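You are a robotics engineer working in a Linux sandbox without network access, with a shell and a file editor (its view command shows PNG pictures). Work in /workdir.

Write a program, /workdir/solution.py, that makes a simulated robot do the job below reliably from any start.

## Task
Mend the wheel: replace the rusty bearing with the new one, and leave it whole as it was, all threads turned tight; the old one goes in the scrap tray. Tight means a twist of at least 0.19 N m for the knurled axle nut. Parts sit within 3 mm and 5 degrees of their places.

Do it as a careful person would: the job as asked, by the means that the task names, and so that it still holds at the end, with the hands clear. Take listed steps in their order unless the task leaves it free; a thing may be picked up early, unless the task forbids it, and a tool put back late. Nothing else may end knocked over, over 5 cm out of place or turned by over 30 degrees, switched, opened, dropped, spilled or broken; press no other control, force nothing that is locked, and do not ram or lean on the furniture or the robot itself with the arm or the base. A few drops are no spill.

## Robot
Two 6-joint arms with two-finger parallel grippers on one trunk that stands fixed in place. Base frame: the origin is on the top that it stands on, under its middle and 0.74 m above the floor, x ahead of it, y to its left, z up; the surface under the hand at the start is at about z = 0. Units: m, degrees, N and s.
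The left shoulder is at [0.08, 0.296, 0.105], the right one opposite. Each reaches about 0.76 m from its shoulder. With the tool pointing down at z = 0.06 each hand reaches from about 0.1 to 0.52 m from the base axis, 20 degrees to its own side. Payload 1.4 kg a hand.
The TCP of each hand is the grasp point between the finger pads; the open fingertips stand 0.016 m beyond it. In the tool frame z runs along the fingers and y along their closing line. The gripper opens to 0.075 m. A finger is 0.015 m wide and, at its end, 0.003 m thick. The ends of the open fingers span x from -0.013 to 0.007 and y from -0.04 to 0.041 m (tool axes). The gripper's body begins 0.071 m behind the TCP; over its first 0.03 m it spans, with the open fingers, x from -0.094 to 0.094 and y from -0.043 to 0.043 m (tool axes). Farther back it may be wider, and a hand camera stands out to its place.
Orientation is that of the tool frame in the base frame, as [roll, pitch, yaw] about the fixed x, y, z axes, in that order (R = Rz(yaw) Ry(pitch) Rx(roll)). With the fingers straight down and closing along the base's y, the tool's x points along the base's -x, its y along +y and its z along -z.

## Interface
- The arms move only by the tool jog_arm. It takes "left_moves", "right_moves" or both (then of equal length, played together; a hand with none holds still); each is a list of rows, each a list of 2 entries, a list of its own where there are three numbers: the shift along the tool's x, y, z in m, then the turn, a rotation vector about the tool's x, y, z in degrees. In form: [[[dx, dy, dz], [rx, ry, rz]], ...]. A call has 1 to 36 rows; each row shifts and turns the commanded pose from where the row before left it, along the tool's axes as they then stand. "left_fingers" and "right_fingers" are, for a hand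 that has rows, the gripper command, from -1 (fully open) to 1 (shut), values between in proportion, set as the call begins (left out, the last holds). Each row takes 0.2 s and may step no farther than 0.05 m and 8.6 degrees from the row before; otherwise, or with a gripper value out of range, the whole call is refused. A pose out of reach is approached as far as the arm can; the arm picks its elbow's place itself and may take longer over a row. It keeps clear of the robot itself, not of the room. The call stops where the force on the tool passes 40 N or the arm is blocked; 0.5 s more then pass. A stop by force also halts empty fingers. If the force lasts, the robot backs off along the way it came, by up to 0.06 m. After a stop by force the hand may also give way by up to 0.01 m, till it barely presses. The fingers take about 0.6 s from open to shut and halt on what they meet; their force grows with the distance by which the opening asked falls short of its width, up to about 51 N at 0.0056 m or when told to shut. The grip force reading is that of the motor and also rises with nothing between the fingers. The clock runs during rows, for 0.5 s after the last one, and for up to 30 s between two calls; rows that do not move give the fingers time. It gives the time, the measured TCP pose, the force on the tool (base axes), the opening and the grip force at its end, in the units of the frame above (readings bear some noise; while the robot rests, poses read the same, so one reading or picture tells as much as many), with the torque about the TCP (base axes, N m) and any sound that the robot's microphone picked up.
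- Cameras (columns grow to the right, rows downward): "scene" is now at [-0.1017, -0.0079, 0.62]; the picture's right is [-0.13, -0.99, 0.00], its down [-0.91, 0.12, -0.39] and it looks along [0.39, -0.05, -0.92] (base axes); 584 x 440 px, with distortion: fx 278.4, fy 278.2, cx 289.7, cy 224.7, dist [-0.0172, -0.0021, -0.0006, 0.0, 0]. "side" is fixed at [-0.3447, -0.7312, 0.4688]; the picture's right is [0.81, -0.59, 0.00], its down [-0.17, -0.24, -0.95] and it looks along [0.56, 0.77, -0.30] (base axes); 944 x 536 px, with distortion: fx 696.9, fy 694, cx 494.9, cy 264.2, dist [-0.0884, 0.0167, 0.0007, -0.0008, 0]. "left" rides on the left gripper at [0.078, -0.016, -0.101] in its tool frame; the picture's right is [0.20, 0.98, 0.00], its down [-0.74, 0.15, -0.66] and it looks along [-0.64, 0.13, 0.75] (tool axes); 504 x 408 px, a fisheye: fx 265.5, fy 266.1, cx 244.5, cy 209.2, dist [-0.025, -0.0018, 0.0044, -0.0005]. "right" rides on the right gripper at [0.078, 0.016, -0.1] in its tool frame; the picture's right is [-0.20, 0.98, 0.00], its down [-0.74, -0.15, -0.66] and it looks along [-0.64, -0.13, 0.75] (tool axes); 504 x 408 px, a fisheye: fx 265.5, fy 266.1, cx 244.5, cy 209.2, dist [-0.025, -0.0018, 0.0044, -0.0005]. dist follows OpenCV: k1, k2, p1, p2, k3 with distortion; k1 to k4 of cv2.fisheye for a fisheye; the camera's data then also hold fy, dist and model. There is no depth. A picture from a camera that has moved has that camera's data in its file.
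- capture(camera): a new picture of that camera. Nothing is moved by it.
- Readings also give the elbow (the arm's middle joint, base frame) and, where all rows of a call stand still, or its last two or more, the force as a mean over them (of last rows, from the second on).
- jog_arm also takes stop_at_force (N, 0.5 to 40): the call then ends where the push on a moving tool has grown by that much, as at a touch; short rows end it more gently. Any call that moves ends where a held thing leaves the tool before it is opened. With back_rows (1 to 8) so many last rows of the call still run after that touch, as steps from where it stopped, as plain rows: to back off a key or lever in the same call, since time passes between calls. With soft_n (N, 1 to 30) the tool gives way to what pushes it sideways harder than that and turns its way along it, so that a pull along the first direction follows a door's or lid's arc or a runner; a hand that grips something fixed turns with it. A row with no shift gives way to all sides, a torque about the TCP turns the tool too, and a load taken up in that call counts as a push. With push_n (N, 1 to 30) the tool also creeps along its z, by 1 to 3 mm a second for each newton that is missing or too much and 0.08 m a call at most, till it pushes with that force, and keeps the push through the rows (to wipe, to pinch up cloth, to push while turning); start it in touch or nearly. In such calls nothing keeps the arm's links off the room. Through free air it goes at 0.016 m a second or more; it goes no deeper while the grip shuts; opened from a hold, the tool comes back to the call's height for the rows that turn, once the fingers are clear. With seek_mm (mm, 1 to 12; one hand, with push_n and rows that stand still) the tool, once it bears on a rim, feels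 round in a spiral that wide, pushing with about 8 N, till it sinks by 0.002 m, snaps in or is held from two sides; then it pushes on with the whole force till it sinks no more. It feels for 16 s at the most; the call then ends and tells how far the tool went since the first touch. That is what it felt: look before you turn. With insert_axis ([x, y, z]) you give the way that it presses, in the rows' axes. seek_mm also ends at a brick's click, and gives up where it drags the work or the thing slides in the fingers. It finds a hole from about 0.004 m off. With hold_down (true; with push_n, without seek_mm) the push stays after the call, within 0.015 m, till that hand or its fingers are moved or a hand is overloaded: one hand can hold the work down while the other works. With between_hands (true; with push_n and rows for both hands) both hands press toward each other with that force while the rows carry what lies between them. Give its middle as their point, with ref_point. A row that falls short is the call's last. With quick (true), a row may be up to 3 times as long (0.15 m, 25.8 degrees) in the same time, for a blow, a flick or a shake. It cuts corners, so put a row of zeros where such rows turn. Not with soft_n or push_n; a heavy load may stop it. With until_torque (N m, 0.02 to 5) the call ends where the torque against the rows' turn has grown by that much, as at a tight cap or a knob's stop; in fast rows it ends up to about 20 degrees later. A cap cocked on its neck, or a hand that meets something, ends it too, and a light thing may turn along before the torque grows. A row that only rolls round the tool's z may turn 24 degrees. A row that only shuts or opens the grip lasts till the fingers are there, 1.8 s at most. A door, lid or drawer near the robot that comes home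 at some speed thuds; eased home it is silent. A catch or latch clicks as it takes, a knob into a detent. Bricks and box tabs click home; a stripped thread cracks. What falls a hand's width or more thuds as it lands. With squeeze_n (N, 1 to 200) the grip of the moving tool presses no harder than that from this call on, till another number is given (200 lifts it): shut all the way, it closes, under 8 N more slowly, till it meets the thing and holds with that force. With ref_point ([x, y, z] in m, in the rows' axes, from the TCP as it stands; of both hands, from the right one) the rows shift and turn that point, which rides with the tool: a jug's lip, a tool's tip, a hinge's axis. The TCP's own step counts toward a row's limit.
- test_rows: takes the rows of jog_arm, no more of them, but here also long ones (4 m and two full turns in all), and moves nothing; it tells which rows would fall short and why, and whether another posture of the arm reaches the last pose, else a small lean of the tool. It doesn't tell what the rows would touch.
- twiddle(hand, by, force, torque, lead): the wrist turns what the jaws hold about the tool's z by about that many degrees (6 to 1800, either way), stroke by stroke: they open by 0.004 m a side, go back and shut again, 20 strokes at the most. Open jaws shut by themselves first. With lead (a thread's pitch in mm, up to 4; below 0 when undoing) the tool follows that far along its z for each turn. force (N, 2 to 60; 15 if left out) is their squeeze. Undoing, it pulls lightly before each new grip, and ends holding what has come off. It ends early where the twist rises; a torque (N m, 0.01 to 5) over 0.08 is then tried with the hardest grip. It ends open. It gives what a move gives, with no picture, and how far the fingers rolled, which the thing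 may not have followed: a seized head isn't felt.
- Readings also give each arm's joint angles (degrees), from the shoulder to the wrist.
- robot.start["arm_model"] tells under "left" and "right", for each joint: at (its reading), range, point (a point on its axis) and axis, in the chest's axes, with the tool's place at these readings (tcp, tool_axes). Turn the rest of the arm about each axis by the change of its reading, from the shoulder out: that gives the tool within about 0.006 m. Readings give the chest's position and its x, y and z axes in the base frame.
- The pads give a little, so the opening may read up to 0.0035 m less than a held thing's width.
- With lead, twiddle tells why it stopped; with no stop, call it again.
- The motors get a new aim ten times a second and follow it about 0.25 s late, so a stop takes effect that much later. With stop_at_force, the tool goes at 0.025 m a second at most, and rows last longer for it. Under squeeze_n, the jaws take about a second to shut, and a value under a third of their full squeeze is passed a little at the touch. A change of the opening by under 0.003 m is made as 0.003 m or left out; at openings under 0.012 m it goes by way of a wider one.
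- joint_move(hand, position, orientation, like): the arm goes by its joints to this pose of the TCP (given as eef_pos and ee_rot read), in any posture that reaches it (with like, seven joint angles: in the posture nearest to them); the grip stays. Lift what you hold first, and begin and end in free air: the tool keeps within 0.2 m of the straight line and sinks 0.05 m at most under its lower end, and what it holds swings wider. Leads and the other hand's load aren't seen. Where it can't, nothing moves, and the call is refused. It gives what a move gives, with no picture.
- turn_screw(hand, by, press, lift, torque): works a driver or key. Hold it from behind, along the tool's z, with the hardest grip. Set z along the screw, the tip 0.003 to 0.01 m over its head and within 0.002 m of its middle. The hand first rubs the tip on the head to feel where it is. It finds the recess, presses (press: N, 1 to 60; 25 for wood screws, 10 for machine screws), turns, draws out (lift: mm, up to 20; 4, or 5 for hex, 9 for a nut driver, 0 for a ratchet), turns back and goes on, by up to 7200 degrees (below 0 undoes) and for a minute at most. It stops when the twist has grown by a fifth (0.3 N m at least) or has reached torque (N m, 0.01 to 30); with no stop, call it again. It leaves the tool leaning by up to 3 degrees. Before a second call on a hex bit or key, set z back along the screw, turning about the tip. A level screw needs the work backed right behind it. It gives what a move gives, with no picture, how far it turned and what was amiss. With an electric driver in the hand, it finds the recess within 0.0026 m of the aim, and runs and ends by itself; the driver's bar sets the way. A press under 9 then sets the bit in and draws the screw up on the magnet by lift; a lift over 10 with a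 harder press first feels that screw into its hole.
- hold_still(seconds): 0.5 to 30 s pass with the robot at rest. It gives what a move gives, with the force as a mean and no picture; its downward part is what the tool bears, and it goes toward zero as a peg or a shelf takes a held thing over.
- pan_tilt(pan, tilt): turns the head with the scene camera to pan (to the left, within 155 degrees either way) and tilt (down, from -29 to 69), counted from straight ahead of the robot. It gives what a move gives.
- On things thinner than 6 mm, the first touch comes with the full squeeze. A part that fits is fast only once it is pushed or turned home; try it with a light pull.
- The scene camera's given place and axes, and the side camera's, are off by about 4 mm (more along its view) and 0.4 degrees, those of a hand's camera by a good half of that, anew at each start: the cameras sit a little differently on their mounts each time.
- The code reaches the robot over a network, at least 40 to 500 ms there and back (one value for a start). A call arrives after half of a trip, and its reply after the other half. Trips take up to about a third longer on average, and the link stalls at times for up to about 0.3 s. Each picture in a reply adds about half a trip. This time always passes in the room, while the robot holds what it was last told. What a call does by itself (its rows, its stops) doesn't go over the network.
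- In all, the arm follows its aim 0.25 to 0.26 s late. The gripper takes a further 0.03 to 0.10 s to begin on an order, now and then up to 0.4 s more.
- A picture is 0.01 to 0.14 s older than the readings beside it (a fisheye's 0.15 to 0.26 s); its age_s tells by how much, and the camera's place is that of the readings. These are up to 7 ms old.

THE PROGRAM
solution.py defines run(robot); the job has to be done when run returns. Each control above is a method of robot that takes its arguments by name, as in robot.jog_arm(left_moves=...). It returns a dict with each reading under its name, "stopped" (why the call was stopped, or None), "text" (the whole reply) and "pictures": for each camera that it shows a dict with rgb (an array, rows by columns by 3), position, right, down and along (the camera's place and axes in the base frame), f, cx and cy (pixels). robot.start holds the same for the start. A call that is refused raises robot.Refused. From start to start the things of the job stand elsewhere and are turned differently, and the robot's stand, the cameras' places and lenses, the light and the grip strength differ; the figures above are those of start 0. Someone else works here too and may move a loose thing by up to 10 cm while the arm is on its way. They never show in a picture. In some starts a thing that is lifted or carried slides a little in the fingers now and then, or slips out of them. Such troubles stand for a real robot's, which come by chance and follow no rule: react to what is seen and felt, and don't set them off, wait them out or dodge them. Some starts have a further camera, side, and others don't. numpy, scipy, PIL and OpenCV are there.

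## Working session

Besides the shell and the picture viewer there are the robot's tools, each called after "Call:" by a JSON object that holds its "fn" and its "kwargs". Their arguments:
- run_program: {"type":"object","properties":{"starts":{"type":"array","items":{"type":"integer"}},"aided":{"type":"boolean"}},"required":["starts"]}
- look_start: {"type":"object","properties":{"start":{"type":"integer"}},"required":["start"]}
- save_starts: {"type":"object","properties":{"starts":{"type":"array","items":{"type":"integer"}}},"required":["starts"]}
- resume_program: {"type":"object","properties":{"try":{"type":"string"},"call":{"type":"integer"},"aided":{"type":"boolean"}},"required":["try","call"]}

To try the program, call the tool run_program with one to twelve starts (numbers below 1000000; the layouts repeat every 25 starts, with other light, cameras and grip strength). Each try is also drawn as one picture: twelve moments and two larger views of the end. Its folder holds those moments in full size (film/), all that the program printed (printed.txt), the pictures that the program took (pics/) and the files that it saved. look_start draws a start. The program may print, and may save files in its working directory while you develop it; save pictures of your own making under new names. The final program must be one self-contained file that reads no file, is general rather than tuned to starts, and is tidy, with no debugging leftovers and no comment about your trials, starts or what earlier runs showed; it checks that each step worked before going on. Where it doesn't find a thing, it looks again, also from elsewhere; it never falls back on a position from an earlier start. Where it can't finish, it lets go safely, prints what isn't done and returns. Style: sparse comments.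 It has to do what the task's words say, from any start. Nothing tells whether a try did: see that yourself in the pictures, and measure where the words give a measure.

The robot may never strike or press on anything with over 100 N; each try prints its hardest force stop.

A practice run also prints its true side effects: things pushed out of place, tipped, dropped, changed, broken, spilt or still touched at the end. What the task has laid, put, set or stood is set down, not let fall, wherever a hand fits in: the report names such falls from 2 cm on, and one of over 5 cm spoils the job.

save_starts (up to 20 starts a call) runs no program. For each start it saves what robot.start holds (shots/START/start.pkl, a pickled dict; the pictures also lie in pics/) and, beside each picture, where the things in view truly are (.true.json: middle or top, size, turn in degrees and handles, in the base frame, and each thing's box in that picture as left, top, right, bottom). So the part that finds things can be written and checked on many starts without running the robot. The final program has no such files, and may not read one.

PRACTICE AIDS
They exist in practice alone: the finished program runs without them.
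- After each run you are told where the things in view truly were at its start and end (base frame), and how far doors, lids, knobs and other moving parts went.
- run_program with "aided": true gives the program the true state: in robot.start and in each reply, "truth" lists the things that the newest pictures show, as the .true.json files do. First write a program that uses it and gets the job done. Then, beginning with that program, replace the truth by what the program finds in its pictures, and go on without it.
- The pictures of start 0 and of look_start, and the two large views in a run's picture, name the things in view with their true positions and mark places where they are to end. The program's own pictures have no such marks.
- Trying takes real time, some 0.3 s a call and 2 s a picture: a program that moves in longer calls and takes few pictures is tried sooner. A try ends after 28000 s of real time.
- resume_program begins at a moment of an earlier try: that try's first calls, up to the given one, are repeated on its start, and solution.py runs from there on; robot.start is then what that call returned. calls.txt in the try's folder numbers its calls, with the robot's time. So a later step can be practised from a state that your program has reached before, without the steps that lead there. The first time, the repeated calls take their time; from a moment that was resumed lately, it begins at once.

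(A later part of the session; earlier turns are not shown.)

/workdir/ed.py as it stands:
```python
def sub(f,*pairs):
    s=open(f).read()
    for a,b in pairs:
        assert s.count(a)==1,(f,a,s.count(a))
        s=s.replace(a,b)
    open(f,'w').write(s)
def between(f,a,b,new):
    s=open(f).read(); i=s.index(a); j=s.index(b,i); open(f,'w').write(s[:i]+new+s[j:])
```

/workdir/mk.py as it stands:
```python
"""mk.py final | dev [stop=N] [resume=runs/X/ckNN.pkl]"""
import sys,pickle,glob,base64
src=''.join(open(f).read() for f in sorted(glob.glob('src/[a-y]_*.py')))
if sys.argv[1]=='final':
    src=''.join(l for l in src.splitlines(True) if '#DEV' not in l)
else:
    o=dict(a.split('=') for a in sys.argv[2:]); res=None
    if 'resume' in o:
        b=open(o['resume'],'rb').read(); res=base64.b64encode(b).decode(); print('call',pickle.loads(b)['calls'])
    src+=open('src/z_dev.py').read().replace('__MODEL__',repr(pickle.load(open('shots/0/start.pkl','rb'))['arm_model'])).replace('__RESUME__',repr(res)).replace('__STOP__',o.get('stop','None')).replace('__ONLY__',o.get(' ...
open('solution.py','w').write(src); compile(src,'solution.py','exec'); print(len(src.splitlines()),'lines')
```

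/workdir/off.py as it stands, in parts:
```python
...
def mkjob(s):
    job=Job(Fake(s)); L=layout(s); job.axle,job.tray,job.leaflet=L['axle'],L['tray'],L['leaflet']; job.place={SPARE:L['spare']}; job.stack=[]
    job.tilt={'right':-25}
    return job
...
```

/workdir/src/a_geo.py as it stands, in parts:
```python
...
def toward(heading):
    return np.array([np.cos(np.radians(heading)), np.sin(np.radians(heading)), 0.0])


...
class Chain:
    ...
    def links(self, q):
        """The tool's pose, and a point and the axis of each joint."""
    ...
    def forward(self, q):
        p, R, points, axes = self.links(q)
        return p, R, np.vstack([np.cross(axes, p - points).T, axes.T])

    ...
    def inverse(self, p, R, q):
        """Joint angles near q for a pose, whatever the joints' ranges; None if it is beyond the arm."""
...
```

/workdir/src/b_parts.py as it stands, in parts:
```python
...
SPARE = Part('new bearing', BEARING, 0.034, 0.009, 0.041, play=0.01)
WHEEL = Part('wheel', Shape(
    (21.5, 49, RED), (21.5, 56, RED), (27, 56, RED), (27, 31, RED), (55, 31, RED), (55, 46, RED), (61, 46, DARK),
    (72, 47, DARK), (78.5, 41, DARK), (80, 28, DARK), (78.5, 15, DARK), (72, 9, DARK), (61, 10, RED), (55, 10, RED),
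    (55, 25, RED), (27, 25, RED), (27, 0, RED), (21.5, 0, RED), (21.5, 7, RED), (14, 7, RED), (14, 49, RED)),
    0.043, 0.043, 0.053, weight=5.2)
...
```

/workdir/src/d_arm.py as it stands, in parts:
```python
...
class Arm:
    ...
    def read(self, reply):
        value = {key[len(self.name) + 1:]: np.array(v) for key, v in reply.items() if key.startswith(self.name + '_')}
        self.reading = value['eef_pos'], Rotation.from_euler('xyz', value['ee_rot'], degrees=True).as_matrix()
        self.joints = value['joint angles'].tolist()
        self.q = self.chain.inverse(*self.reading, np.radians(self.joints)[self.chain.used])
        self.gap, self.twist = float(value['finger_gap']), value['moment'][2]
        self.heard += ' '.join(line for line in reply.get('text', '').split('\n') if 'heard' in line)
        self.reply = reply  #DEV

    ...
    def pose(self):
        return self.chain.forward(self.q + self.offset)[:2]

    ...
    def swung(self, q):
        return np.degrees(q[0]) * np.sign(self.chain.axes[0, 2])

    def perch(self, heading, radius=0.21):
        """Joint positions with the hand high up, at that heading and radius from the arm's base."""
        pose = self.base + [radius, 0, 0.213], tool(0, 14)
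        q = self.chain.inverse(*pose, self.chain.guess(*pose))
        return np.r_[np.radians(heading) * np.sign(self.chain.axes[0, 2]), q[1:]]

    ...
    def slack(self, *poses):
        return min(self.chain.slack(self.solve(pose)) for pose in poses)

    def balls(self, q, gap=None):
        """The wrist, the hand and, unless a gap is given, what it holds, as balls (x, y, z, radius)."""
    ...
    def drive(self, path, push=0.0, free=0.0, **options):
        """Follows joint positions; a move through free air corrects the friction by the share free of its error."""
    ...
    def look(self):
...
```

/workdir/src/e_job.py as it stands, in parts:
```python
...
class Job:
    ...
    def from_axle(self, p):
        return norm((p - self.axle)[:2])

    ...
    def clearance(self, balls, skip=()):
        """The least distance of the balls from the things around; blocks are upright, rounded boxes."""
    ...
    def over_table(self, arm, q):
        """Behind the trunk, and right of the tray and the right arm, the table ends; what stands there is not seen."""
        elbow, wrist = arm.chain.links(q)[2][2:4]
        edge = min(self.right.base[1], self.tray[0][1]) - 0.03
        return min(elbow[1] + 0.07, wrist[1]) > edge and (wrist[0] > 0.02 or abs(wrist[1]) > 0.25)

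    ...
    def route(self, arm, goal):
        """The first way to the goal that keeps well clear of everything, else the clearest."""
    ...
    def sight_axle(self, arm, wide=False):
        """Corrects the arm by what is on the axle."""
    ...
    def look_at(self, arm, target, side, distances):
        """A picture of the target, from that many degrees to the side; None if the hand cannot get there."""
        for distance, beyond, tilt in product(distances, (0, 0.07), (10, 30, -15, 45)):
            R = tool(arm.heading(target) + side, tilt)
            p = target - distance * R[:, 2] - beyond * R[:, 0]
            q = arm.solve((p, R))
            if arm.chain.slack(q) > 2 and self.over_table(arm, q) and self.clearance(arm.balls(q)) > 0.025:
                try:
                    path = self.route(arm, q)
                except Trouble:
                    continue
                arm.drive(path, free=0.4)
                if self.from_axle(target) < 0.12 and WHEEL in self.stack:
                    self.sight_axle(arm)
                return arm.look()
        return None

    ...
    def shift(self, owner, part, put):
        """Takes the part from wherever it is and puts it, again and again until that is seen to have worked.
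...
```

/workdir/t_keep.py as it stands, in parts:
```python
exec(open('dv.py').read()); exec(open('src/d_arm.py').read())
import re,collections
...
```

View /workdir/m.png

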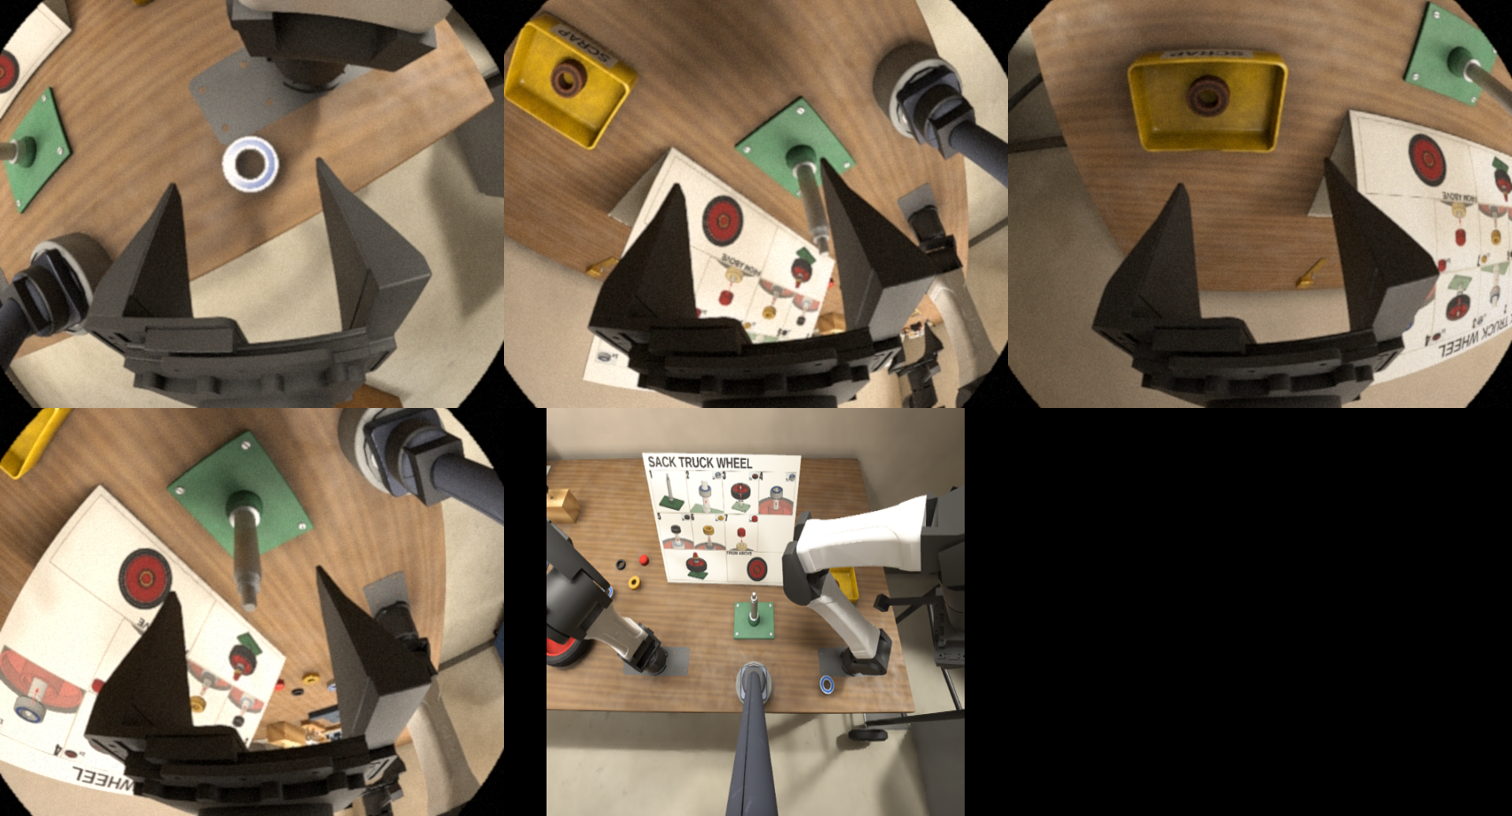

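```bash
cd /workdir; ls -d runs/*start{18,43,193,368,468} 2>/dev/null; for d in $(ls -d runs/*start{43,193} | tail -8); do echo "== $d $(stat -c %y $d/solution.py | cut -c12-19) $(stat -c %y $d/calls.txt | cut -c12-19) $(wc -l < $d/calls.txt)"; [ -f $d/log.txt ] && grep -v "^ *[0-9]* *\(fit\|route\|feed\|turned\|grip\|pull\|settle\|tighten\)" $d/log.txt | tail -22 | cut -c1-260; done
```

```text
runs/020_start18
runs/021_start18
runs/022_start18
runs/023_start18
runs/024_start18
runs/025_start18
runs/026_start18
runs/027_start18
runs/031_start18
runs/033_start18
runs/034_start18
runs/035_start18
runs/036_start18
runs/037_start18
runs/037_start43
runs/038_start18
runs/038_start43
runs/039_start18
runs/040_start18
runs/041_start18
runs/041_start43
runs/042_start18
runs/043_start18
runs/043_start43
runs/044_start18
runs/045_start18
runs/046_start18
runs/046_start43
runs/047_start18
runs/047_start43
runs/048_start43
runs/049_start43
runs/050_start43
runs/051_start18
runs/051_start43
runs/066_start18
runs/066_start193
runs/066_start43
runs/082_start368
runs/082_start468
== runs/046_start43 12:12:23 00:00:00 596
 266   try tilt -15 yaw -80 aside -55 room 13 passing 36 grade 0 26 rows row 23: the arm would meet the robot's body; short by 0.043 m and 4.0 degre
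 266   try tilt -15 yaw -130 aside -55 room 14 passing 14 grade 0 29 rows row 22: the arm would meet the robot's body; short by 0.044 m and 4.0 degre
 266   try tilt -15 yaw 130 aside 55 room 14 passing 14 grade 0 36 rows row 29: the arm would meet the robot's body; short by 0.043 m and 4.0 degre
 266   try tilt -25 yaw -90 aside -55 room 8 passing 37 grade 0 24 rows row 21: the arm would meet the robot's body; short by 0.05 m and 4.0 degree
 266   try tilt -25 yaw -100 aside -55 room 5 passing 33 grade 0 25 rows row 22: the arm would meet the robot's body; short by 0.051 m and 5.0 degre
 266   try tilt -15 yaw -70 aside -55 room 8 passing 29 grade 0 27 rows row 26: the arm would meet the robot's body; short by 0.004 m and 0.0 degre
 266   try tilt -25 yaw -70 aside -55 room 2 passing 40 grade 0 26 rows row 23: the arm would meet the robot's body; short by 0.015 m and 1.0 degre
new bearing: the right hand cannot get to the new bearing
Traceback (most recent call last):
  File "solution.py", line 1731, in run
    _run(Spy(robot))
    ~~~~^^^^^^^^^^^^
  File "solution.py", line 1598, in run
    if skip_step(job, i, name): continue  #DEV
       ~~~~~~~~~^^^^^^^^^^^^^^
  File "solution.py", line 1711, in skip_step
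    job.shift(job.right, SPARE, job.put_on)
    ~~~~~~~~~^^^^^^^^^^^^^^^^^^^^^^^^^^^^^^
  File "solution.py", line 1561, in shift
    raise Trouble(f'the {part.name} could not be put in its place')
<run_path>.Trouble: the new bearing could not be put in its place

== runs/047_start43 12:23:41 00:00:00 481
 285   try tilt -15 yaw -100 aside 55 room 29 passing 2 grade 0 
 285   try tilt -25 yaw -100 aside 55 room 30 passing 3 grade 0 34 rows row 17: the arm would meet the robot's body; short by 0.012 m and 2.0 degre
 285   try tilt -25 yaw 120 aside -55 room 28 passing -9 grade 0 
 285   try tilt -25 yaw 110 aside -55 room 22 passing -5 grade 0 
 285   try tilt -25 yaw 100 aside -55 room 18 passing 10 grade 0 36 rows row 21: the arm would meet the robot's body; short by 0.007 m and 0.0 degre
 285   try tilt -15 yaw 120 aside -55 room 14 passing -5 grade 0 
 285   try tilt -15 yaw 110 aside -55 room 6 passing -4 grade 0 
new bearing: the left hand cannot get to the new bearing
Traceback (most recent call last):
  File "solution.py", line 1733, in run
    _run(Spy(robot))
    ~~~~^^^^^^^^^^^^
  File "solution.py", line 1600, in run
    if skip_step(job, i, name): continue  #DEV
       ~~~~~~~~~^^^^^^^^^^^^^^
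  File "solution.py", line 1713, in skip_step
    job.shift(job.right, SPARE, job.put_on)
    ~~~~~~~~~^^^^^^^^^^^^^^^^^^^^^^^^^^^^^^
  File "solution.py", line 1563, in shift
    raise Trouble(f'the {part.name} could not be put in its place')
<run_path>.Trouble: the new bearing could not be put in its place

== runs/048_start43 12:34:51 00:00:00 155
tilt -45 z  0:    ok   ok   ok   ok  -0j  24j  arc
tilt -45 z 20:    ok   ok   ok   ok  -0j  24j  arc
tilt -45 z 40:    ok   ok   ok   ok  -0j  20j  arc
tilt -45 z 70:   24j   ok   ok   ok  -0j  20j  arc
tilt -35 z  0:    ok   ok   ok   ok   ok   8j  24j
tilt -35 z 20:    ok   ok   ok   ok   ok   8j  24j
tilt -35 z 40:    ok   ok   ok   ok   ok   8j  24j
tilt -35 z 70:    ok   ok   ok   ok -18j   8j  24j
tilt -25 z  0:    ok   ok   ok   ok   ok   ok   4j
tilt -25 z 20:    ok   ok   ok   ok   ok   ok   4j
tilt -25 z 40:    ok   ok   ok   ok   ok   ok   ok
tilt -25 z 70:    ok   ok   ok   ok   ok -16j   4j
tilt -15 z  0:    ok   ok   ok   ok   ok   ok   ok
tilt -15 z 20:    ok   ok   ok   ok   ok   ok   ok
tilt -15 z 40:    ok   ok   ok   ok   ok   ok   ok
tilt -15 z 70:    ok   ok   ok   ok   ok   ok   ok
tilt  -5 z  0:    6b   ok   ok   ok   ok   ok   ok
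tilt  -5 z 20:    6b   ok   ok   ok   ok   ok   ok
tilt  -5 z 40:    6b   ok   ok   ok   ok   ok   ok
tilt  -5 z 70:    ok   ok   ok   ok   ok   ok   ok
every row is in reach
== runs/049_start43 12:38:20 00:00:00 18
   [156.5  -7.5 143.4  60.5 109.9 -53.4] [ 0.4  0.7  0.7 -0.5  0.7 -0.5] [ 3.  0. -2.]
   [156.5  -8.2 142.7  61.9 109.9 -53.4] [ 0.4 -0.8 -1.   1.3  0.7 -0.5] [-3.  2.  6.]
   [156.5  -8.9 142.   63.4 109.9 -53.4] [ 0.4 -0.8 -1.   1.3  0.7 -0.5] [-2.  2.  7.]
   [156.5 -10.2 140.4  66.2 109.9 -53.4] [ 0.4 -0.8 -1.   2.   0.7 -0.5] [0. 1. 8.]
   [156.5 -11.9 137.9  70.4 109.9 -53.4] [ 0.4 -0.8 -1.   2.6  0.7 -0.5] [3. 0. 9.]
   [156.5 -13.2 135.3  74.4 109.9 -53.4] [ 0.4 -0.8 -1.   2.5  0.7 -0.5] [3. 0. 9.]
   [156.5 -14.6 131.6  79.5 109.9 -53.4] [ 0.4 -0.8 -1.   3.1  0.7 -0.5] [ 5. -1. 10.]
hover plain 14 every row is in reach
hover lead 14 every row is in reach
   [156.5 -13.2 135.3  74.4 109.9 -53.4] [-0.3  0.7  0.7 -3.1  0.7  0.6] [-5.  5. -7.]
   [156.5 -11.9 137.9  70.4 109.9 -53.4] [-0.3  0.7  0.7 -2.5  0.7  0.5] [-3.  4. -6.]
   [156.5 -11.9 137.9  70.4 109.9 -53.4] [-0.3  0.7  0.7 -0.5  0.7  0.5] [ 4.  1. -3.]
   [156.5 -10.2 140.4  66.2 109.9 -53.4] [-0.3  0.7  0.7 -2.6  0.7  0.5] [-3.  3. -6.]
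   [156.5  -8.9 142.   63.4 109.9 -53.4] [-0.3  0.7  0.7 -1.9  0.7  0.5] [-0.  2. -5.]
   [156.5  -7.5 143.4  60.5 109.9 -53.4] [-0.3  0.7  0.7 -2.   0.7  0.5] [-0.  2. -5.]
   [156.5  -7.5 143.4  60.5 109.9 -53.4] [-0.3  0.7  0.7 -0.5  0.7  0.5] [ 5.  0. -2.]
   [156.5  -8.2 142.7  61.9 109.9 -53.4] [-0.3 -0.8 -1.   1.3  0.7  0.5] [-1.  3.  6.]
   [156.5  -8.9 142.   63.4 109.9 -53.4] [-0.3 -0.8 -1.   1.3  0.7  0.5] [-0.  3.  7.]
   [156.5 -10.2 140.4  66.2 109.9 -53.4] [-0.3 -0.8 -1.   2.   0.7  0.5] [2. 1. 8.]
   [156.5 -11.9 137.9  70.4 109.9 -53.4] [-0.3 -0.8 -1.   2.6  0.7  0.5] [5. 0. 9.]
   [156.5 -13.2 135.3  74.4 109.9 -53.4] [-0.3 -0.8 -1.   2.5  0.7  0.5] [5. 0. 9.]
   [156.5 -14.6 131.6  79.5 109.9 -53.4] [-0.3 -0.8 -1.   3.1  0.7  0.5] [ 7. -1. 10.]
== runs/050_start43 12:39:48 00:00:00 25
0 folded 36
    right hand would fall short: row 29 (row 29: the arm would meet the robot's body; short by 0.027 m and 1.0 degrees; another posture of the arm reaches the last pose)
  lead 23 right hand would fall short: row 21 (row 21: the arm would meet the robot's body; short by 0.025 m and 0.0 degrees; another posture of the arm reaches the last pose)
  lead 29 every row is in reach
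[-9.6 55.  26.3] [156.5  -7.5 143.4  60.5 109.9 -53.4]
[-9.6 55.  26.3] [150.5  -4.5 141.   61.3 108.8 -49.3]
[-9.6 55.  26.3] [162.7 -10.9 146.   59.9 110.8 -57.4]
[-9.6 55.  26.3] [144.6  -1.9 138.8  62.3 107.7 -45.2]
[-9.6 55.  26.3] [138.7   0.2 136.9  63.4 106.4 -41. ]
[-9.6 55.  26.3] [133.    2.  135.3  64.4 105.1 -36.8]
[-9.6 55.  26.3] [127.2   3.3 134.   65.5 103.6 -32.7]
[-9.6 55.  26.3] [169.  -14.9 148.8  59.7 111.5 -61.3]
[-6.7 55.  27.4] [127.8  -7.6 138.7  61.7  99.8 -43.7]
[-6.7 55.  27.4] [133.   -9.1 139.9  61.1 100.6 -48.5]
[-6.7 55.  27.4] [122.6  -6.5 137.9  62.3  98.9 -39. ]
[-6.7 55.  27.4] [138.3 -10.9 141.2  60.5 101.4 -53.4]
[-6.7 55.  27.4] [143.5 -13.2 142.9  60.1 102.1 -58.2]
[-6.7 55.  27.4] [148.8 -15.9 144.7  59.9 102.6 -63. ]
[-6.7 55.  27.4] [154.1 -19.  146.7  59.9 103.1 -67.8]
[-6.7 55.  27.4] [159.4 -22.6 148.7  60.3 103.5 -72.6]
[-6.7 55.  27.4] [164.8 -26.8 150.8  61.1 103.8 -77.4]
[-9.6 55.  26.3] [156.5  -7.5 143.4  60.5 109.9 -53.4]
== runs/051_start43 12:41:18 00:00:00 221
 150   try tilt -25 yaw 50 aside 0 room 24 passing 28 grade 0 36 rows row 29: the arm would meet the robot's body; short by 0.006 m and 0.0 degre
 150   try tilt -25 yaw 50 aside 0 room 24 passing 28 grade 0 36 rows row 29: the arm would meet the robot's body; short by 0.006 m and 0.0 degre
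 150   try tilt -31 yaw 70 aside 0 room 31 passing 24 grade 0 36 rows row 25: the arm would meet the robot's body; short by 0.004 m and 0.0 degre
 150   try tilt -19 yaw 70 aside 0 room 24 passing 19 grade 0 36 rows row 24: the arm would meet the robot's body; short by 0.011 m and 2.0 degre
 150   try tilt -19 yaw -70 aside 0 room 24 passing 19 grade 0 29 rows row 17: the arm would meet the robot's body; short by 0.007 m and 1.0 degre
 150   try tilt -31 yaw 60 aside 0 room 32 passing 27 grade 0 36 rows row 26: the arm would meet the robot's body; short by 0.008 m and 1.0 degre
 150   try tilt -31 yaw 50 aside 0 room 32 passing 28 grade 13 
 150   chose tilt -31 yaw 50 aside 0 room 32 passing 28 grade 13
 176   approach [  14.6 -200.1    0. ] [ 2.  -0.8  1.  -2.3  1.  -0.9]
 176   try tilt -25 yaw 70 aside 0 room 21 passing 15 grade 0 36 rows row 24: the arm would meet the robot's body; short by 0.007 m and 0.0 degre
 176   try tilt -25 yaw 70 aside 0 room 21 passing 15 grade 0 36 rows row 24: the arm would meet the robot's body; short by 0.007 m and 0.0 degre
 176   try tilt -31 yaw 60 aside 0 room 24 passing 18 grade 0 36 rows row 24: the arm would meet the robot's body; short by 0.005 m and 0.0 degre
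 176   try tilt -31 yaw 50 aside 0 room 24 passing 22 grade 0 36 rows row 25: the arm would meet the robot's body; short by 0.007 m and 0.0 degre
 176   try tilt -31 yaw 40 aside 0 room 23 passing 28 grade 13 
 176   chose tilt -31 yaw 40 aside 0 room 23 passing 28 grade 13
 200   !! right hand out of reach, approached as far as the arm can: row 3 (row 3: the arm would meet the robot's body; short by 0.01 m and 0.0 degrees) gap 40.3
new bearing: the right arm fell short
 202   !! right hand out of reach, approached as far as the arm can: row 7 (row 7: joint 4 at its end (1 is at the shoulder); short by 0.004 m and 0.0 degrees) gap 40.3
the right arm fell short
the right arm finds no clear way
 217 HOLDING TRUE [164  -3 156] t1 y-41
The wheel is mended.
== runs/066_start193 20:08:42 00:00:00 215
 186   try tilt -25 yaw 60 aside 0 room 27 passing 28 grade 0 36 rows row 26: the arm would meet the robot's body; short by 0.006 m and 1.0 degre
 186   try tilt -25 yaw 50 aside 0 room 25 passing 29 grade 0 36 rows row 29: the arm would meet the robot's body; short by 0.005 m and 0.0 degre
 186   try tilt -25 yaw 50 aside 0 room 25 passing 29 grade 0 36 rows row 29: the arm would meet the robot's body; short by 0.005 m and 0.0 degre
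 186   try tilt -19 yaw 70 aside 0 room 25 passing 20 grade 0 36 rows row 26: the arm would meet the robot's body; short by 0.016 m and 2.0 degre
 186   try tilt -19 yaw -70 aside 0 room 25 passing 20 grade 0 29 rows row 17: the arm would meet the robot's body; short by 0.009 m and 1.0 degre
 186   try tilt -25 yaw 40 aside 0 room 22 passing 30 grade 0 36 rows row 29: the arm would meet the robot's body; short by 0.006 m and 0.0 degre
 186   try tilt -25 yaw 40 aside 0 room 22 passing 30 grade 0 36 rows row 29: the arm would meet the robot's body; short by 0.006 m and 0.0 degre
 186   try tilt -31 yaw 70 aside 0 room 32 passing 26 grade 0 36 rows row 26: the arm would meet the robot's body; short by 0.017 m and 3.0 degre
 186   try tilt -31 yaw 60 aside 0 room 33 passing 27 grade 0 36 rows row 26: the arm would meet the robot's body; short by 0.006 m and 1.0 degre
 186   try tilt -31 yaw 50 aside 0 room 33 passing 29 grade 13 
 186   chose tilt -31 yaw 50 aside 0 room 33 passing 29 grade 13
 214   approach [  13.1 -200.1    0. ] [ 3.1 -1.2  1.2 -2.3  0.6 -1.7]
 214   try tilt -25 yaw 70 aside 0 room 21 passing 16 grade 0 36 rows row 24: the arm would meet the robot's body; short by 0.009 m and 0.0 degre
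 214   try tilt -25 yaw 70 aside 0 room 21 passing 16 grade 0 36 rows row 24: the arm would meet the robot's body; short by 0.009 m and 0.0 degre
 214   try tilt -31 yaw 60 aside 0 room 24 passing 19 grade 0 36 rows row 24: the arm would meet the robot's body; short by 0.006 m and 0.0 degre
 214   try tilt -31 yaw 50 aside 0 room 24 passing 23 grade 0 36 rows row 25: the arm would meet the robot's body; short by 0.011 m and 0.0 degre
 214   try tilt -31 yaw 40 aside 0 room 24 passing 28 grade 13 
 214   chose tilt -31 yaw 40 aside 0 room 24 passing 28 grade 13
 240   !! right hand out of reach, approached as far as the arm can: row 4 (row 4: the arm would meet the robot's body; short by 0.005 m and 0.0 degrees) gap 40.1
new bearing: the right arm fell short
 258 HOLDING TRUE [164  -6 158] t1 y-42
The wheel is mended.
== runs/066_start43 20:08:04 00:00:00 329
 223   try tilt -19 yaw 60 aside 0 room 12 passing 17 grade 0 36 rows row 22: the arm would meet the robot's body; short by 0.01 m and 1.0 degree
 223   try tilt -19 yaw -60 aside 0 room 12 passing 17 grade 0 28 rows row 16: the arm would meet the robot's body; short by 0.007 m and 1.0 degre
 223   try tilt -25 yaw 40 aside 8 room 16 passing 29 grade 0 36 rows row 26: the arm would meet the robot's body; short by 0.012 m and 1.0 degre
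 223   try tilt -15 yaw 70 aside 0 room 11 passing 6 grade 0 36 rows row 19: the arm would meet the robot's body; short by 0.006 m and 5.0 degre
 223   try tilt -15 yaw -70 aside 0 room 11 passing 6 grade 0 28 rows row 12: the arm would meet the robot's body; short by 0.007 m and 2.0 degre
 223   try tilt -25 yaw 30 aside 8 room 13 passing 25 grade 0 36 rows row 29: the arm would meet the robot's body; short by 0.014 m and 2.0 degre
 223   try tilt -19 yaw 70 aside 8 room 15 passing 15 grade 0 36 rows row 22: the arm would meet the robot's body; short by 0.004 m and 0.0 degre
 223   try tilt -19 yaw -70 aside -8 room 15 passing 15 grade 0 28 rows row 16: the arm would meet the robot's body; short by 0.005 m and 1.0 degre
 223   try tilt -31 yaw 50 aside -8 room 16 passing 16 grade 0 36 rows row 22: the arm would meet the robot's body; short by 0.005 m and 1.0 degre
 223   try tilt -31 yaw 80 aside 8 room 15 passing 15 grade 0 36 rows row 24: the arm would meet the robot's body; short by 0.017 m and 2.0 degre
 223   try tilt -19 yaw 50 aside 8 room 13 passing 26 grade 0 36 rows row 26: the arm would meet the robot's body; short by 0.016 m and 2.0 degre
 223   try tilt -19 yaw -50 aside -8 room 13 passing 26 grade 0 29 rows row 17: the arm would meet the robot's body; short by 0.007 m and 1.0 degre
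 223   try tilt -25 yaw 80 aside 8 room 11 passing 11 grade 0 36 rows row 22: the arm would meet the robot's body; short by 0.007 m and 1.0 degre
 223   try tilt -25 yaw 20 aside 8 room 10 passing 2 grade 0 36 rows row 18: the arm would meet the robot's body; short by 0.014 m and 4.0 degre
 223   try tilt -31 yaw 60 aside -8 room 10 passing 10 grade 0 36 rows row 20: the arm would meet the robot's body; short by 0.004 m and 1.0 degre
 223   try tilt -5 yaw 60 aside 0 room 10 passing 6 grade 0 
 223   try tilt -5 yaw -60 aside 0 room 10 passing 6 grade 0 
 223   chose tilt -31 yaw 40 aside 0 room 21 passing 26 grade 10
 261   !! right hand out of reach, approached as far as the arm can: row 4 (row 4: the arm would meet the robot's body; short by 0.008 m and 0.0 degrees) gap 40.0
new bearing: the right arm fell short
 279 HOLDING TRUE [164  -5 156] t1 y-41
The wheel is mended.
```

```bash
cd /workdir; cat exp_18.py | head -50; cat exp_18c.py | head -40; cat mkexp.py
```

```text
DRIVES=[]; DEV={'clock':0}
def log(*a): pass
def note(*a): pass
def run(robot):
    import re
    job=Job(robot); out=[]; reasons={}
    for arm in (job.left,job.right):
        arm.anchor(); p,R=arm.pose
        arm.move((p + 0.04 * unit(arm.base - p * LEVEL) + 0.02 * UP, R), opening=WIDEST)
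        job.go(arm,arm.perch(0))
    foot=np.array([0.004,-0.213,0])
    def ask(arm,poses):
        js=[arm.solve(p) for p in poses]
        if min(map(arm.chain.slack,js))<0: return None
        path=[arm.q+(js[0]-arm.q)*s for s in np.linspace(0,1,13)[1:]]
        rows=arm.rows(path+js[1:],np.inf)[0]
        t=robot.test_rows(**{arm.name+'_moves':rows})['text']
        return 'short' not in t
    def limit(arm,tilt,yaw,aside,higher):
        hold=pinch(SPARE,tilt,aside,higher); R=tool(123+yaw,tilt)
        f=lambda dx: ask(arm,[stand(hold,foot+[dx,0,z],R) for z in (0.07,0.035,0)])
        if not f(0.006): return '    x'
        lo,hi=0.006,0.038
        for _ in range(4):
            m=(lo+hi)/2
            lo,hi=(m,hi) if f(m) else (lo,m)
        return '%5.0f'%(lo*1000)
    arm=job.right; job.turn_head(-89); job.go(arm,arm.gate(arm.heading(foot)))
    job.go(arm,arm.perch(130,0.17))
    yaws=range(-50,121,10)
    for opening,aside in ((0.075,0.044),(0.075,-0.044)):
        arm.fingers(opening)
        out.append('opening %s aside %s'%(opening,aside)); out.append('     '+''.join('%5d'%y for y in yaws))
        for tilt in (-45,-40,-35,-30,-25,-20):
            out.append('%4d '%tilt+''.join(limit(arm,tilt,yaw,aside,0.005) for yaw in yaws))
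    open('log.txt','w').write('\n'.join(out)+'\n')

DRIVES=[]; DEV={'clock':0}
def log(*a): pass
def note(*a): pass
def run(robot):
    import re
    job=Job(robot); out=[]
    for arm in (job.left,job.right):
        arm.anchor(); p,R=arm.pose
        arm.move((p + 0.04 * unit(arm.base - p * LEVEL) + 0.02 * UP, R), opening=WIDEST)
        job.go(arm,arm.perch(0))
    foot=np.array([0.0193,-0.2145,0]); part=SPARE
    arm=job.right; arm.offset=np.radians([1.9,-0.9,0.9,-2.2,0.9,-1.0]); job.go(arm,arm.gate(100))
    top, rim = part.shape.height + 0.002, WIDEST / 2 + part.shape.radius - 0.0035
    away=unit(foot-arm.base)
    hold=pinch(part,-25,rim,top-part.grip); R=tool(arm.heading(foot)+100,-25)
    job.go(arm,arm.perch(110,0.17))
    arm.drive(job.way(arm,arm.solve(stand(hold,foot+0.07*UP+0.02*away,R)))[0])
    robot.capture(camera='side'); robot.capture(camera='scene')
    ds=np.arange(0.024,-0.025,-0.002)
    for tilt in (-45,-35,-25,-15,-5):
      hold=pinch(part,tilt,rim,top-part.grip)
      for z in (0,0.02,0.04,0.07):
        line='tilt %3d z %2.0f: '%(tilt,z*1000)
        for yaw in (60,80,90,100,110,120,130):
            R=tool(arm.heading(foot)+yaw,tilt)
            js=[arm.solve(stand(hold,foot+z*UP+d*away,R)) for d in ds]
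            if any(q is None for q in js): line+='    x'; continue
            path=[arm.q+(js[0]-arm.q)*s for s in np.linspace(0,1,7)[1:-1]]+js
            t=robot.test_rows(right_moves=arm.rows(path,np.inf)[0])['text']
            n=int(re.findall(r'\(row (\d+)',t)[0]) if 'short' in t else 0
            line+='   ok' if not n else '  arc' if n<6 else ' %3.0f%s'%(ds[n-6]*1000,'b' if 'body' in t else 'j')
        out.append(line)
    out.append(t)
    open('log.txt','w').write('\n'.join(out)+'\n')
import sys,glob
from off import *
def plain(x):
    if isinstance(x,dict): return {k:plain(v) for k,v in x.items()}
    if isinstance(x,(tuple,list)): return [plain(v) for v in x]
    return np.round(x,4).tolist()
LAY=[]
for h in (85,95,105,115):
    for r in (0.11,0.13,0.15,0.19):
        L=layout(13); L['spare']=np.array([0.06,-0.3,0])+r*toward(h); LAY.append(((h,r),plain(L)))
src=''.join(open(f).read() for f in sorted(glob.glob('src/[a-y]_*.py')))
open('solution.py','w').write(src+open(sys.argv[1]).read().replace('__LAY__',repr(LAY)))
```

```bash
cd /workdir; cat runs/050_start43/log.txt | head -30 | cut -c1-220; cat > t_sing.py <<'E'
exec(open('off.py').read().split("if __name__")[0])
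job=mkjob(18); arm=job.right
for q in ([0,-61,114.2,79.8,90,0],[0,-59.6,113.8,83,89,0],[0,-56,113.8,80,90,0],[0,-50,113.8,80,90,0],[0,-45,113.8,80,90,0],[0,-33.8,98.4,83.4,90,0],[0,-16.9,107.5,77.4,90,0],[0,-22.6,148.7,60.3,103.5,-72.6]):
    q=np.radians(q); p,R,P,A=arm.chain.links(q)
    print(np.degrees(q),(P[:,0]-P[0,0])*1000,'sv %.4f'%np.linalg.svd(arm.chain.forward(q)[2]*np.array([1,1,1,.2,.2,.2])[:,None])[1][-1])
for r in (0.17,0.19,0.21,0.26):
    q=arm.perch(0,r); p,R,P,A=arm.chain.links(q)
    print(r,np.degrees(q),(P[:,0]-P[0,0])*1000,'sv %.4f'%np.linalg.svd(arm.chain.forward(q)[2]*np.array([1,1,1,.2,.2,.2])[:,None])[1][-1])
E
python3 t_sing.py; cat runs/082_start418/pics/291_right.json; grep -n "def rounds" -A28 src/c_see.py | head -5; grep -n "class View" -A22 src/c_see.py
```

```text
None direct 26
    right hand would fall short: row 29 (row 29: the arm would meet the robot's body; short by 0.028 m and 1.0 degrees; another posture of the arm reaches the last pose)
  lead 23 right hand would fall short: row 21 (row 21: the arm would meet the robot's body; short by 0.027 m and 1.0 degrees; another posture of the arm reaches the last pose)
  lead 29 every row is in reach
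None folded 36
    right hand would fall short: row 29 (row 29: the arm would meet the robot's body; short by 0.027 m and 1.0 degrees; another posture of the arm reaches the last pose)
  lead 23 right hand would fall short: row 21 (row 21: the arm would meet the robot's body; short by 0.025 m and 0.0 degrees; another posture of the arm reaches the last pose)
  lead 29 every row is in reach
0 direct 26
    right hand would fall short: row 29 (row 29: the arm would meet the robot's body; short by 0.028 m and 1.0 degrees; another posture of the arm reaches the last pose)
  lead 23 right hand would fall short: row 21 (row 21: the arm would meet the robot's body; short by 0.027 m and 1.0 degrees; another posture of the arm reaches the last pose)
  lead 29 every row is in reach
0 folded 36
    right hand would fall short: row 29 (row 29: the arm would meet the robot's body; short by 0.027 m and 1.0 degrees; another posture of the arm reaches the last pose)
  lead 23 right hand would fall short: row 21 (row 21: the arm would meet the robot's body; short by 0.025 m and 0.0 degrees; another posture of the arm reaches the last pose)
  lead 29 every row is in reach
[-9.6 55.  26.3] [156.5  -7.5 143.4  60.5 109.9 -53.4]
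[-9.6 55.  26.3] [150.5  -4.5 141.   61.3 108.8 -49.3]
[-9.6 55.  26.3] [162.7 -10.9 146.   59.9 110.8 -57.4]
[-9.6 55.  26.3] [144.6  -1.9 138.8  62.3 107.7 -45.2]
[-9.6 55.  26.3] [138.7   0.2 136.9  63.4 106.4 -41. ]
[-9.6 55.  26.3] [133.    2.  135.3  64.4 105.1 -36.8]
[-9.6 55.  26.3] [127.2   3.3 134.   65.5 103.6 -32.7]
[-9.6 55.  26.3] [169.  -14.9 148.8  59.7 111.5 -61.3]
[-6.7 55.  27.4] [127.8  -7.6 138.7  61.7  99.8 -43.7]
[-6.7 55.  27.4] [133.   -9.1 139.9  61.1 100.6 -48.5]
[-6.7 55.  27.4] [122.6  -6.5 137.9  62.3  98.9 -39. ]
[-6.7 55.  27.4] [138.3 -10.9 141.2  60.5 101.4 -53.4]
[-6.7 55.  27.4] [143.5 -13.2 142.9  60.1 102.1 -58.2]
[-6.7 55.  27.4] [148.8 -15.9 144.7  59.9 102.6 -63. ]
[  0.  -61.  114.2  79.8  90.    0. ] [   0.    20.  -210.9  -50.7   30.4   29.2] sv 0.0018
[  0.  -59.6 113.8  83.   89.    0. ] [   0.    20.  -207.7  -44.1   35.2   30.1] sv 0.0033
[  0.  -56.  113.8  80.   90.    0. ] [   0.    20.  -198.9  -23.5   55.5   49.8] sv 0.0138
[  0.  -50.  113.8  80.   90.    0. ] [   0.    20.  -182.2   11.1   86.7   75.6] sv 0.0284
[  0.  -45.  113.8  80.   90.    0. ] [   0.    20.  -166.7   40.   112.2   96.6] sv 0.0401
[  0.  -33.8  98.4  83.4  90.    0. ] [   0.    20.  -126.8   68.7  141.4  126.6] sv 0.0538
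[  0.  -16.9 107.5  77.4  90.    0. ] [  0.   20.  -56.7 188.9 242.9 211.5] sv 0.0971
[  0.  -22.6 148.7  60.3 103.5 -72.6] [  0.   20.  -81.4 151.9 182.9 139.7] sv 0.0754
0.17 [  0.  -21.  100.1  86.9  90.   -0. ] [  0.   20.  -74.7 154.6 210.8 180.9] sv 0.0843
0.19 [  0.  -17.   97.6  85.4  90.   -0. ] [  0.   20.  -57.3 174.6 230.8 200.9] sv 0.0921
0.21 [  0.  -13.   94.8  84.2  90.   -0. ] [  0.   20.  -39.3 194.6 250.8 220.9] sv 0.0993
0.26 [ 0.  -2.6 85.9 82.6 90.  -0. ] [  0.   20.    8.2 244.6 300.8 270.9] sv 0.0874
{"position": [0.0002, -0.2321, 0.2185], "right": [-0.5029, -0.8552, -0.1258], "down": [-0.8642, 0.4954, 0.088], "along": [-0.0129, 0.153, -0.9881], "f": 265.5, "cx": 244.5, "cy": 209.2, "fy": 266.1, "dist": [-0.025, -0.0018, 0.0044, -0.0005], "model": "fisheye", "age_s": 0.193}119:    def rounds(self, shape, count=4):
120-        """The likeliest places of an upright shape, with their scores."""
121-        grid = level_grid(shape.radius + 0.012, self.step)
122-        t, labels = shape.cast(10 * UP, unit(grid.reshape(-1, 3) - 10 * UP))
123-        labels = np.where(np.isfinite(t), labels, NONE).reshape(grid.shape[:2])
33:class View:
34-    def __init__(self, pic, gain=1.0):
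35-        rgb = cv2.GaussianBlur(np.asarray(pic['rgb'], np.float32), (0, 0), 0.6)
36-        burnt_out = ramp(rgb.min(-1, keepdims=True) / (np.percentile(rgb, 99.9) + 1), 0.8, 0.97)
37-        self.rgb = np.float32(rgb * (gain + burnt_out * (1 - gain)))
38-        self.eye = np.array(pic['position'], float)
39-        self.R = Rotation.from_matrix(np.column_stack([pic['right'], pic['down'], pic['along']])).as_matrix()
40-        self.f = np.array([pic['f'], pic.get('fy', pic['f'])])
41-        self.c = np.array([pic['cx'], pic['cy']])
42-        self.k = np.r_[pic.get('dist', []), np.zeros(5)][:5]
43-        self.fisheye = pic.get('model') == 'fisheye'
44-        self.hidden = np.zeros(self.rgb.shape[:2], np.uint8)
45-
46-    def carry(self, p, R):
47-        self.eye, self.R = p + R @ self.eye, R @ self.R
48-
49-    def distort(self, x):
50-        k, r2 = self.k, np.minimum((x ** 2).sum(-1, keepdims=True), 3.0)
51-        if self.fisheye:
52-            return x * (1 + r2 * (k[0] + r2 * (k[1] + r2 * (k[2] + r2 * k[3]))))
53-        p = k[[3, 2]]
54-        return x * (1 + r2 * (k[0] + r2 * (k[1] + r2 * k[4])) + 2 * (x @ p)[..., None]) + r2 * p
55-
```

```bash
cd /workdir; cp -r src old/src_082; python3 - <<'E'
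from ed import *
sub('src/d_arm.py',
("""        self.q = self.chain.inverse(*self.reading, np.radians(self.joints)[self.chain.used])
""","""        angles = np.radians(self.joints)[self.chain.used]
        fitted = self.chain.inverse(*self.reading, angles)
        self.q = angles if fitted is None else fitted
"""),
("""    def perch(self, heading, radius=0.21):""",
'''    def folded_back(self, q):
        """Whether the wrist is over or behind the arm's base, where the arm may swing about to keep the pose."""
        return (self.chain.links(q)[2][5] - self.base) @ toward(self.swung(q)) < 0.08

    def perch(self, heading, radius=0.21):'''))
sub('src/e_job.py',
("""            if arm.chain.slack(q) > 2 and self.over_table(arm, q) and self.clearance(arm.balls(q)) > 0.025:
                try:
                    path = self.route(arm, q)
                except Trouble:
                    continue
                arm.drive(path, free=0.4)
                if self.from_axle(target) < 0.12 and WHEEL in self.stack:
                    self.sight_axle(arm)
                return arm.look()
""","""            if arm.chain.slack(q) <= 2 or arm.folded_back(q):
                continue
            if self.over_table(arm, q) and self.clearance(arm.balls(q)) > 0.025:
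                try:
                    path = self.route(arm, q)
                except Trouble:
                    continue
                arm.drive(path, free=0.4)
                if self.from_axle(target) < 0.12 and WHEEL in self.stack:
                    self.sight_axle(arm)
                return arm.look()
"""))
sub('src/z_dev.py',
("""            job.shift(job.right, SPARE, job.put_on)
""","""            job.search = lambda *a: 1 / 0
            job.shift(job.right, SPARE, job.put_on)
"""))
E
python3 mk.py dev only=1
```

```text
1872 lines
```

Call:
{"fn": "run_program", "kwargs": {"starts": [418]}}

```text
start 418: the program ran to its end; ended at 163 s after 261 calls; force stops 0; side effects: inner bearing is still touched; picture: runs/083_start418/film.png
truly, at the start (base frame, m): bearing middle [0.004, -0.213, 0.008], turned 171.0 degrees; sack truck wheel middle [0.165, 0.0, 0.071], turned -90.0 degrees; bearing middle [0.165, 0.0, 0.1], turned -90.0 degrees; spacer collar middle [0.165, 0.0, 0.113], turned -90.0 degrees; knurled axle nut middle [0.165, 0.0, 0.127], turned -90.0 degrees; hub cap middle [0.165, 0.0, 0.144], turned -90.0 degrees; scrap tray inside top [0.26, -0.27, 0.004], turned -90.0 degrees; scrap tray middle [0.26, -0.27, 0.018], turned -90.0 degrees; leaflet middle [0.366, 0.089, 0.133], turned -91.0 degrees; bolt keep middle [0.315, 0.7, 0.012], turned -86.0 degrees; deadbolt middle [0.665, -0.06, 0.01], turned -11.0 degrees; door key middle [0.429, 0.785, 0.042], turned -90.0 degrees; way bar (green end pushed in: it drives in; red: o middle [0.514, 0.763, 0.108], slid to 0.005 (shut -0.005, open 0.005)
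truly, at the end (base frame, m): bearing middle [0.167, -0.006, 0.164], turned -48.0 degrees; sack truck wheel middle [0.165, 0.0, 0.071], turned -90.0 degrees; bearing middle [0.165, 0.0, 0.1], turned -90.0 degrees; spacer collar middle [0.165, 0.0, 0.113], turned -90.0 degrees; knurled axle nut middle [0.165, 0.0, 0.127], turned -90.0 degrees; hub cap middle [0.165, 0.0, 0.144], turned -90.0 degrees; scrap tray inside top [0.26, -0.27, 0.004], turned -90.0 degrees; leaflet middle [0.366, 0.089, 0.133], turned -91.0 degrees; scrap tray middle [0.26, -0.27, 0.018], turned -90.0 degrees; bolt keep middle [0.315, 0.7, 0.012], turned -86.0 degrees; door key middle [0.429, 0.785, 0.042], turned -90.0 degrees; lock cover middle [0.305, 0.84, 0.007], turned -90.0 degrees
truly, parts that move: way bar (green end pushed in: it drives in; red: o slides from -5 (shut) to 5 (open) mm: 5 at the start, 5 to 5 on the way, 5 at the end
The wheel is mended.
```

```bash
cd /workdir; grep -v "route\|settle" runs/083_start418/log.txt | cut -c1-170 | awk '/try tilt/{n++; if ($0 !~ /aside -?55/ && $0 ~ /grade 0/) {k++; next}} {if(k){print "   ("k" plain tries failed)"; k=0}; print}' | head -90
```

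```text
   0 === step 0 finding the parts call 0 real 0
  15   tray 0.73 [ 254. -268.    0.] 90
  15 survey [160.   0.   0.] (array([ 0.3, -0.3,  0. ]), 90) (array([0.3, 0.1, 0. ]), 0) [ 0.  -0.2  0. ]
  15 postures {'left': 13, 'right': -25} 85
  22 right camera [ 1.5  0.7 -2.9] res 0.27
  22   fit axle q=0.96 [  2.2 -14.5  -7.7] [3.7 2.7] pic 5
  24   fit axle q=0.98 [ 0.7 -0.6 -0.8] [0.  0.3] pic 6
  36 left camera [-2.8 -0.9  1.4] res 0.14
  36   fit axle q=0.85 [-0.  -1.1 -2.3] [0.5 0.3] pic 8
  39   fit axle q=0.81 [ 0.3 -0.3  0.6] [-0.1  0.1] pic 9
  46 postures {'left': 13, 'right': -25} 85
  49   approach [   2. -212.    0.] [ 2.8 -0.1 -0.6 -1.3  0.9 -1.3]
   (16 plain tries failed)
  49   try tilt -31 yaw 50 aside 8 room 23 passing 23 grade 10 
   (38 plain tries failed)
  49   chose tilt -31 yaw 50 aside 8 room 23 passing 23 grade 10
  66   fit new bearing q=0.70 [12.6 -3.6  3.9] [-0. -0.] pic 11
  75   approach [  13.9 -216.3    0. ] [ 2.8 -0.  -0.  -2.2  0.7 -0.9]
   (43 plain tries failed)
  75   try tilt -25 yaw 100 aside 55 room 34 passing 23 grade 0 36 rows row 31: the arm would meet the robot's body; short by 0.012 m and 0.0 degre
  75   try tilt -25 yaw 90 aside 55 room 37 passing 24 grade 0 36 rows row 30: the arm would meet the robot's body; short by 0.009 m and 1.0 degre
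  75   try tilt -25 yaw 80 aside 55 room 41 passing 25 grade 0 36 rows row 25: the arm would meet the robot's body; short by 0.004 m and 0.0 degre
  75   try tilt -25 yaw 70 aside 55 room 44 passing 26 grade 0 36 rows row 25: the arm would meet the robot's body; short by 0.006 m and 0.0 degre
  75   try tilt -25 yaw 60 aside 55 room 43 passing 27 grade 0 36 rows row 25: the arm would meet the robot's body; short by 0.007 m and 0.0 degre
  75   try tilt -25 yaw 50 aside 55 room 40 passing 29 grade 0 36 rows row 25: the arm would meet the robot's body; short by 0.009 m and 0.0 degre
  75   try tilt -25 yaw 110 aside 55 room 30 passing 23 grade 5 
  75   try tilt -25 yaw -120 aside -55 room 21 passing 26 grade 0 29 rows row 18: the arm would meet the robot's body; short by 0.008 m and 1.0 degre
  75   try tilt -15 yaw 70 aside 55 room 39 passing 27 grade 0 36 rows row 25: the arm would meet the robot's body; short by 0.008 m and 1.0 degre
  75   try tilt -15 yaw 60 aside 55 room 41 passing 28 grade 0 36 rows row 25: the arm would meet the robot's body; short by 0.009 m and 1.0 degre
  75   try tilt -15 yaw 50 aside 55 room 38 passing 29 grade 0 36 rows row 25: the arm would meet the robot's body; short by 0.009 m and 2.0 degre
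  75   try tilt -15 yaw 80 aside 55 room 37 passing 26 grade 0 36 rows row 25: the arm would meet the robot's body; short by 0.006 m and 1.0 degre
  75   try tilt -15 yaw 90 aside 55 room 35 passing 25 grade 0 36 rows row 26: the arm would meet the robot's body; short by 0.016 m and 2.0 degre
  75   try tilt -15 yaw 100 aside 55 room 34 passing 24 grade 0 36 rows row 26: the arm would meet the robot's body; short by 0.004 m and 1.0 degre
  75   try tilt -15 yaw -100 aside -55 room 34 passing 34 grade 0 29 rows row 18: the arm would meet the robot's body; short by 0.003 m and 0.0 degre
  75   try tilt -15 yaw 110 aside 55 room 32 passing 24 grade 0 36 rows row 29: the arm would meet the robot's body; short by 0.005 m and 0.0 degre
  75   try tilt -15 yaw -110 aside -55 room 30 passing 33 grade 0 30 rows row 19: the arm would meet the robot's body; short by 0.004 m and 1.0 degre
  75   try tilt -15 yaw 120 aside 55 room 28 passing 19 grade 0 36 rows row 26: the arm would meet the robot's body; short by 0.01 m and 2.0 degree
  75   try tilt -15 yaw -120 aside -55 room 28 passing 28 grade 0 31 rows row 20: the arm would meet the robot's body; short by 0.006 m and 1.0 degre
  75   try tilt -15 yaw -90 aside -55 room 23 passing 35 grade 0 29 rows row 19: the arm would meet the robot's body; short by 0.013 m and 1.0 degre
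  75   try tilt -25 yaw -130 aside -55 room 16 passing 16 grade 0 30 rows row 14: the arm would meet the robot's body; short by 0.004 m and 1.0 degre
  75   try tilt -25 yaw -110 aside -55 room 15 passing 30 grade 0 28 rows row 17: the arm would meet the robot's body; short by 0.007 m and 1.0 degre
  75   try tilt -25 yaw -90 aside -55 room 11 passing 37 grade 0 27 rows row 16: the arm would meet the robot's body; short by 0.003 m and 0.0 degre
  75   try tilt -25 yaw -100 aside -55 room 10 passing 34 grade 0 27 rows row 16: the arm would meet the robot's body; short by 0.005 m and 1.0 degre
  75   try tilt -15 yaw -130 aside -55 room 14 passing 14 grade 0 32 rows row 20: the arm would meet the robot's body; short by 0.008 m and 0.0 degre
  75   try tilt -15 yaw 130 aside 55 room 14 passing 14 grade 0 36 rows row 22: the arm would meet the robot's body; short by 0.009 m and 2.0 degre
  75   try tilt -15 yaw -80 aside -55 room 11 passing 37 grade 0 30 rows row 20: the arm would meet the robot's body; short by 0.011 m and 1.0 degre
  75   chose tilt -25 yaw 110 aside 55 room 30 passing 23 grade 5
  95   fit new bearing q=0.82 [-0.4  1.7  0.9] [0.1 0. ] pic 12
  97   fit new bearing q=0.92 [-0.3  0.4  1.4] [-0.2 -0.1] pic 13
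 101   dragged  [0.1, -0.4, 6.6]
 113   approach [  -4.6 -198.8    0. ] [ 2.9 -0.2  0.4 -2.5  0.6 -0.4]
   (4 plain tries failed)
 113   try tilt -25 yaw 50 aside 0 room 25 passing 27 grade 13 
 113   chose tilt -25 yaw 50 aside 0 room 25 passing 27 grade 13
 124   fit new bearing q=0.75 [ 9.8  2.6 -1.1] [-0.2 -0. ] pic 14
 132   approach [   5.1 -196.1    0. ] [ 2.9 -0.5  0.4 -2.4  0.6 -0.3]
   (9 plain tries failed)
 132   try tilt -31 yaw 40 aside 0 room 31 passing 29 grade 13 
 132   chose tilt -31 yaw 40 aside 0 room 31 passing 29 grade 13
 143   fit new bearing q=0.77 [ 0.5 -0.9  1.4] [ 0.1 -0. ] pic 15
 145   fit new bearing q=0.82 [-0.4  0.2  0.9] [-0.   0.1] pic 16
 149   grip new bearing gap 40.5 57.0 
 152   fit hold q=0.71 [ 0.1 -0.1 -0.9] [ 0.1 -0.2] pic 17
 163   fit hold q=0.78 [-1.1  0.1 -1. ] [ 0.4 -0.1] pic 18
 163 HOLDING 
The wheel is mended.
```

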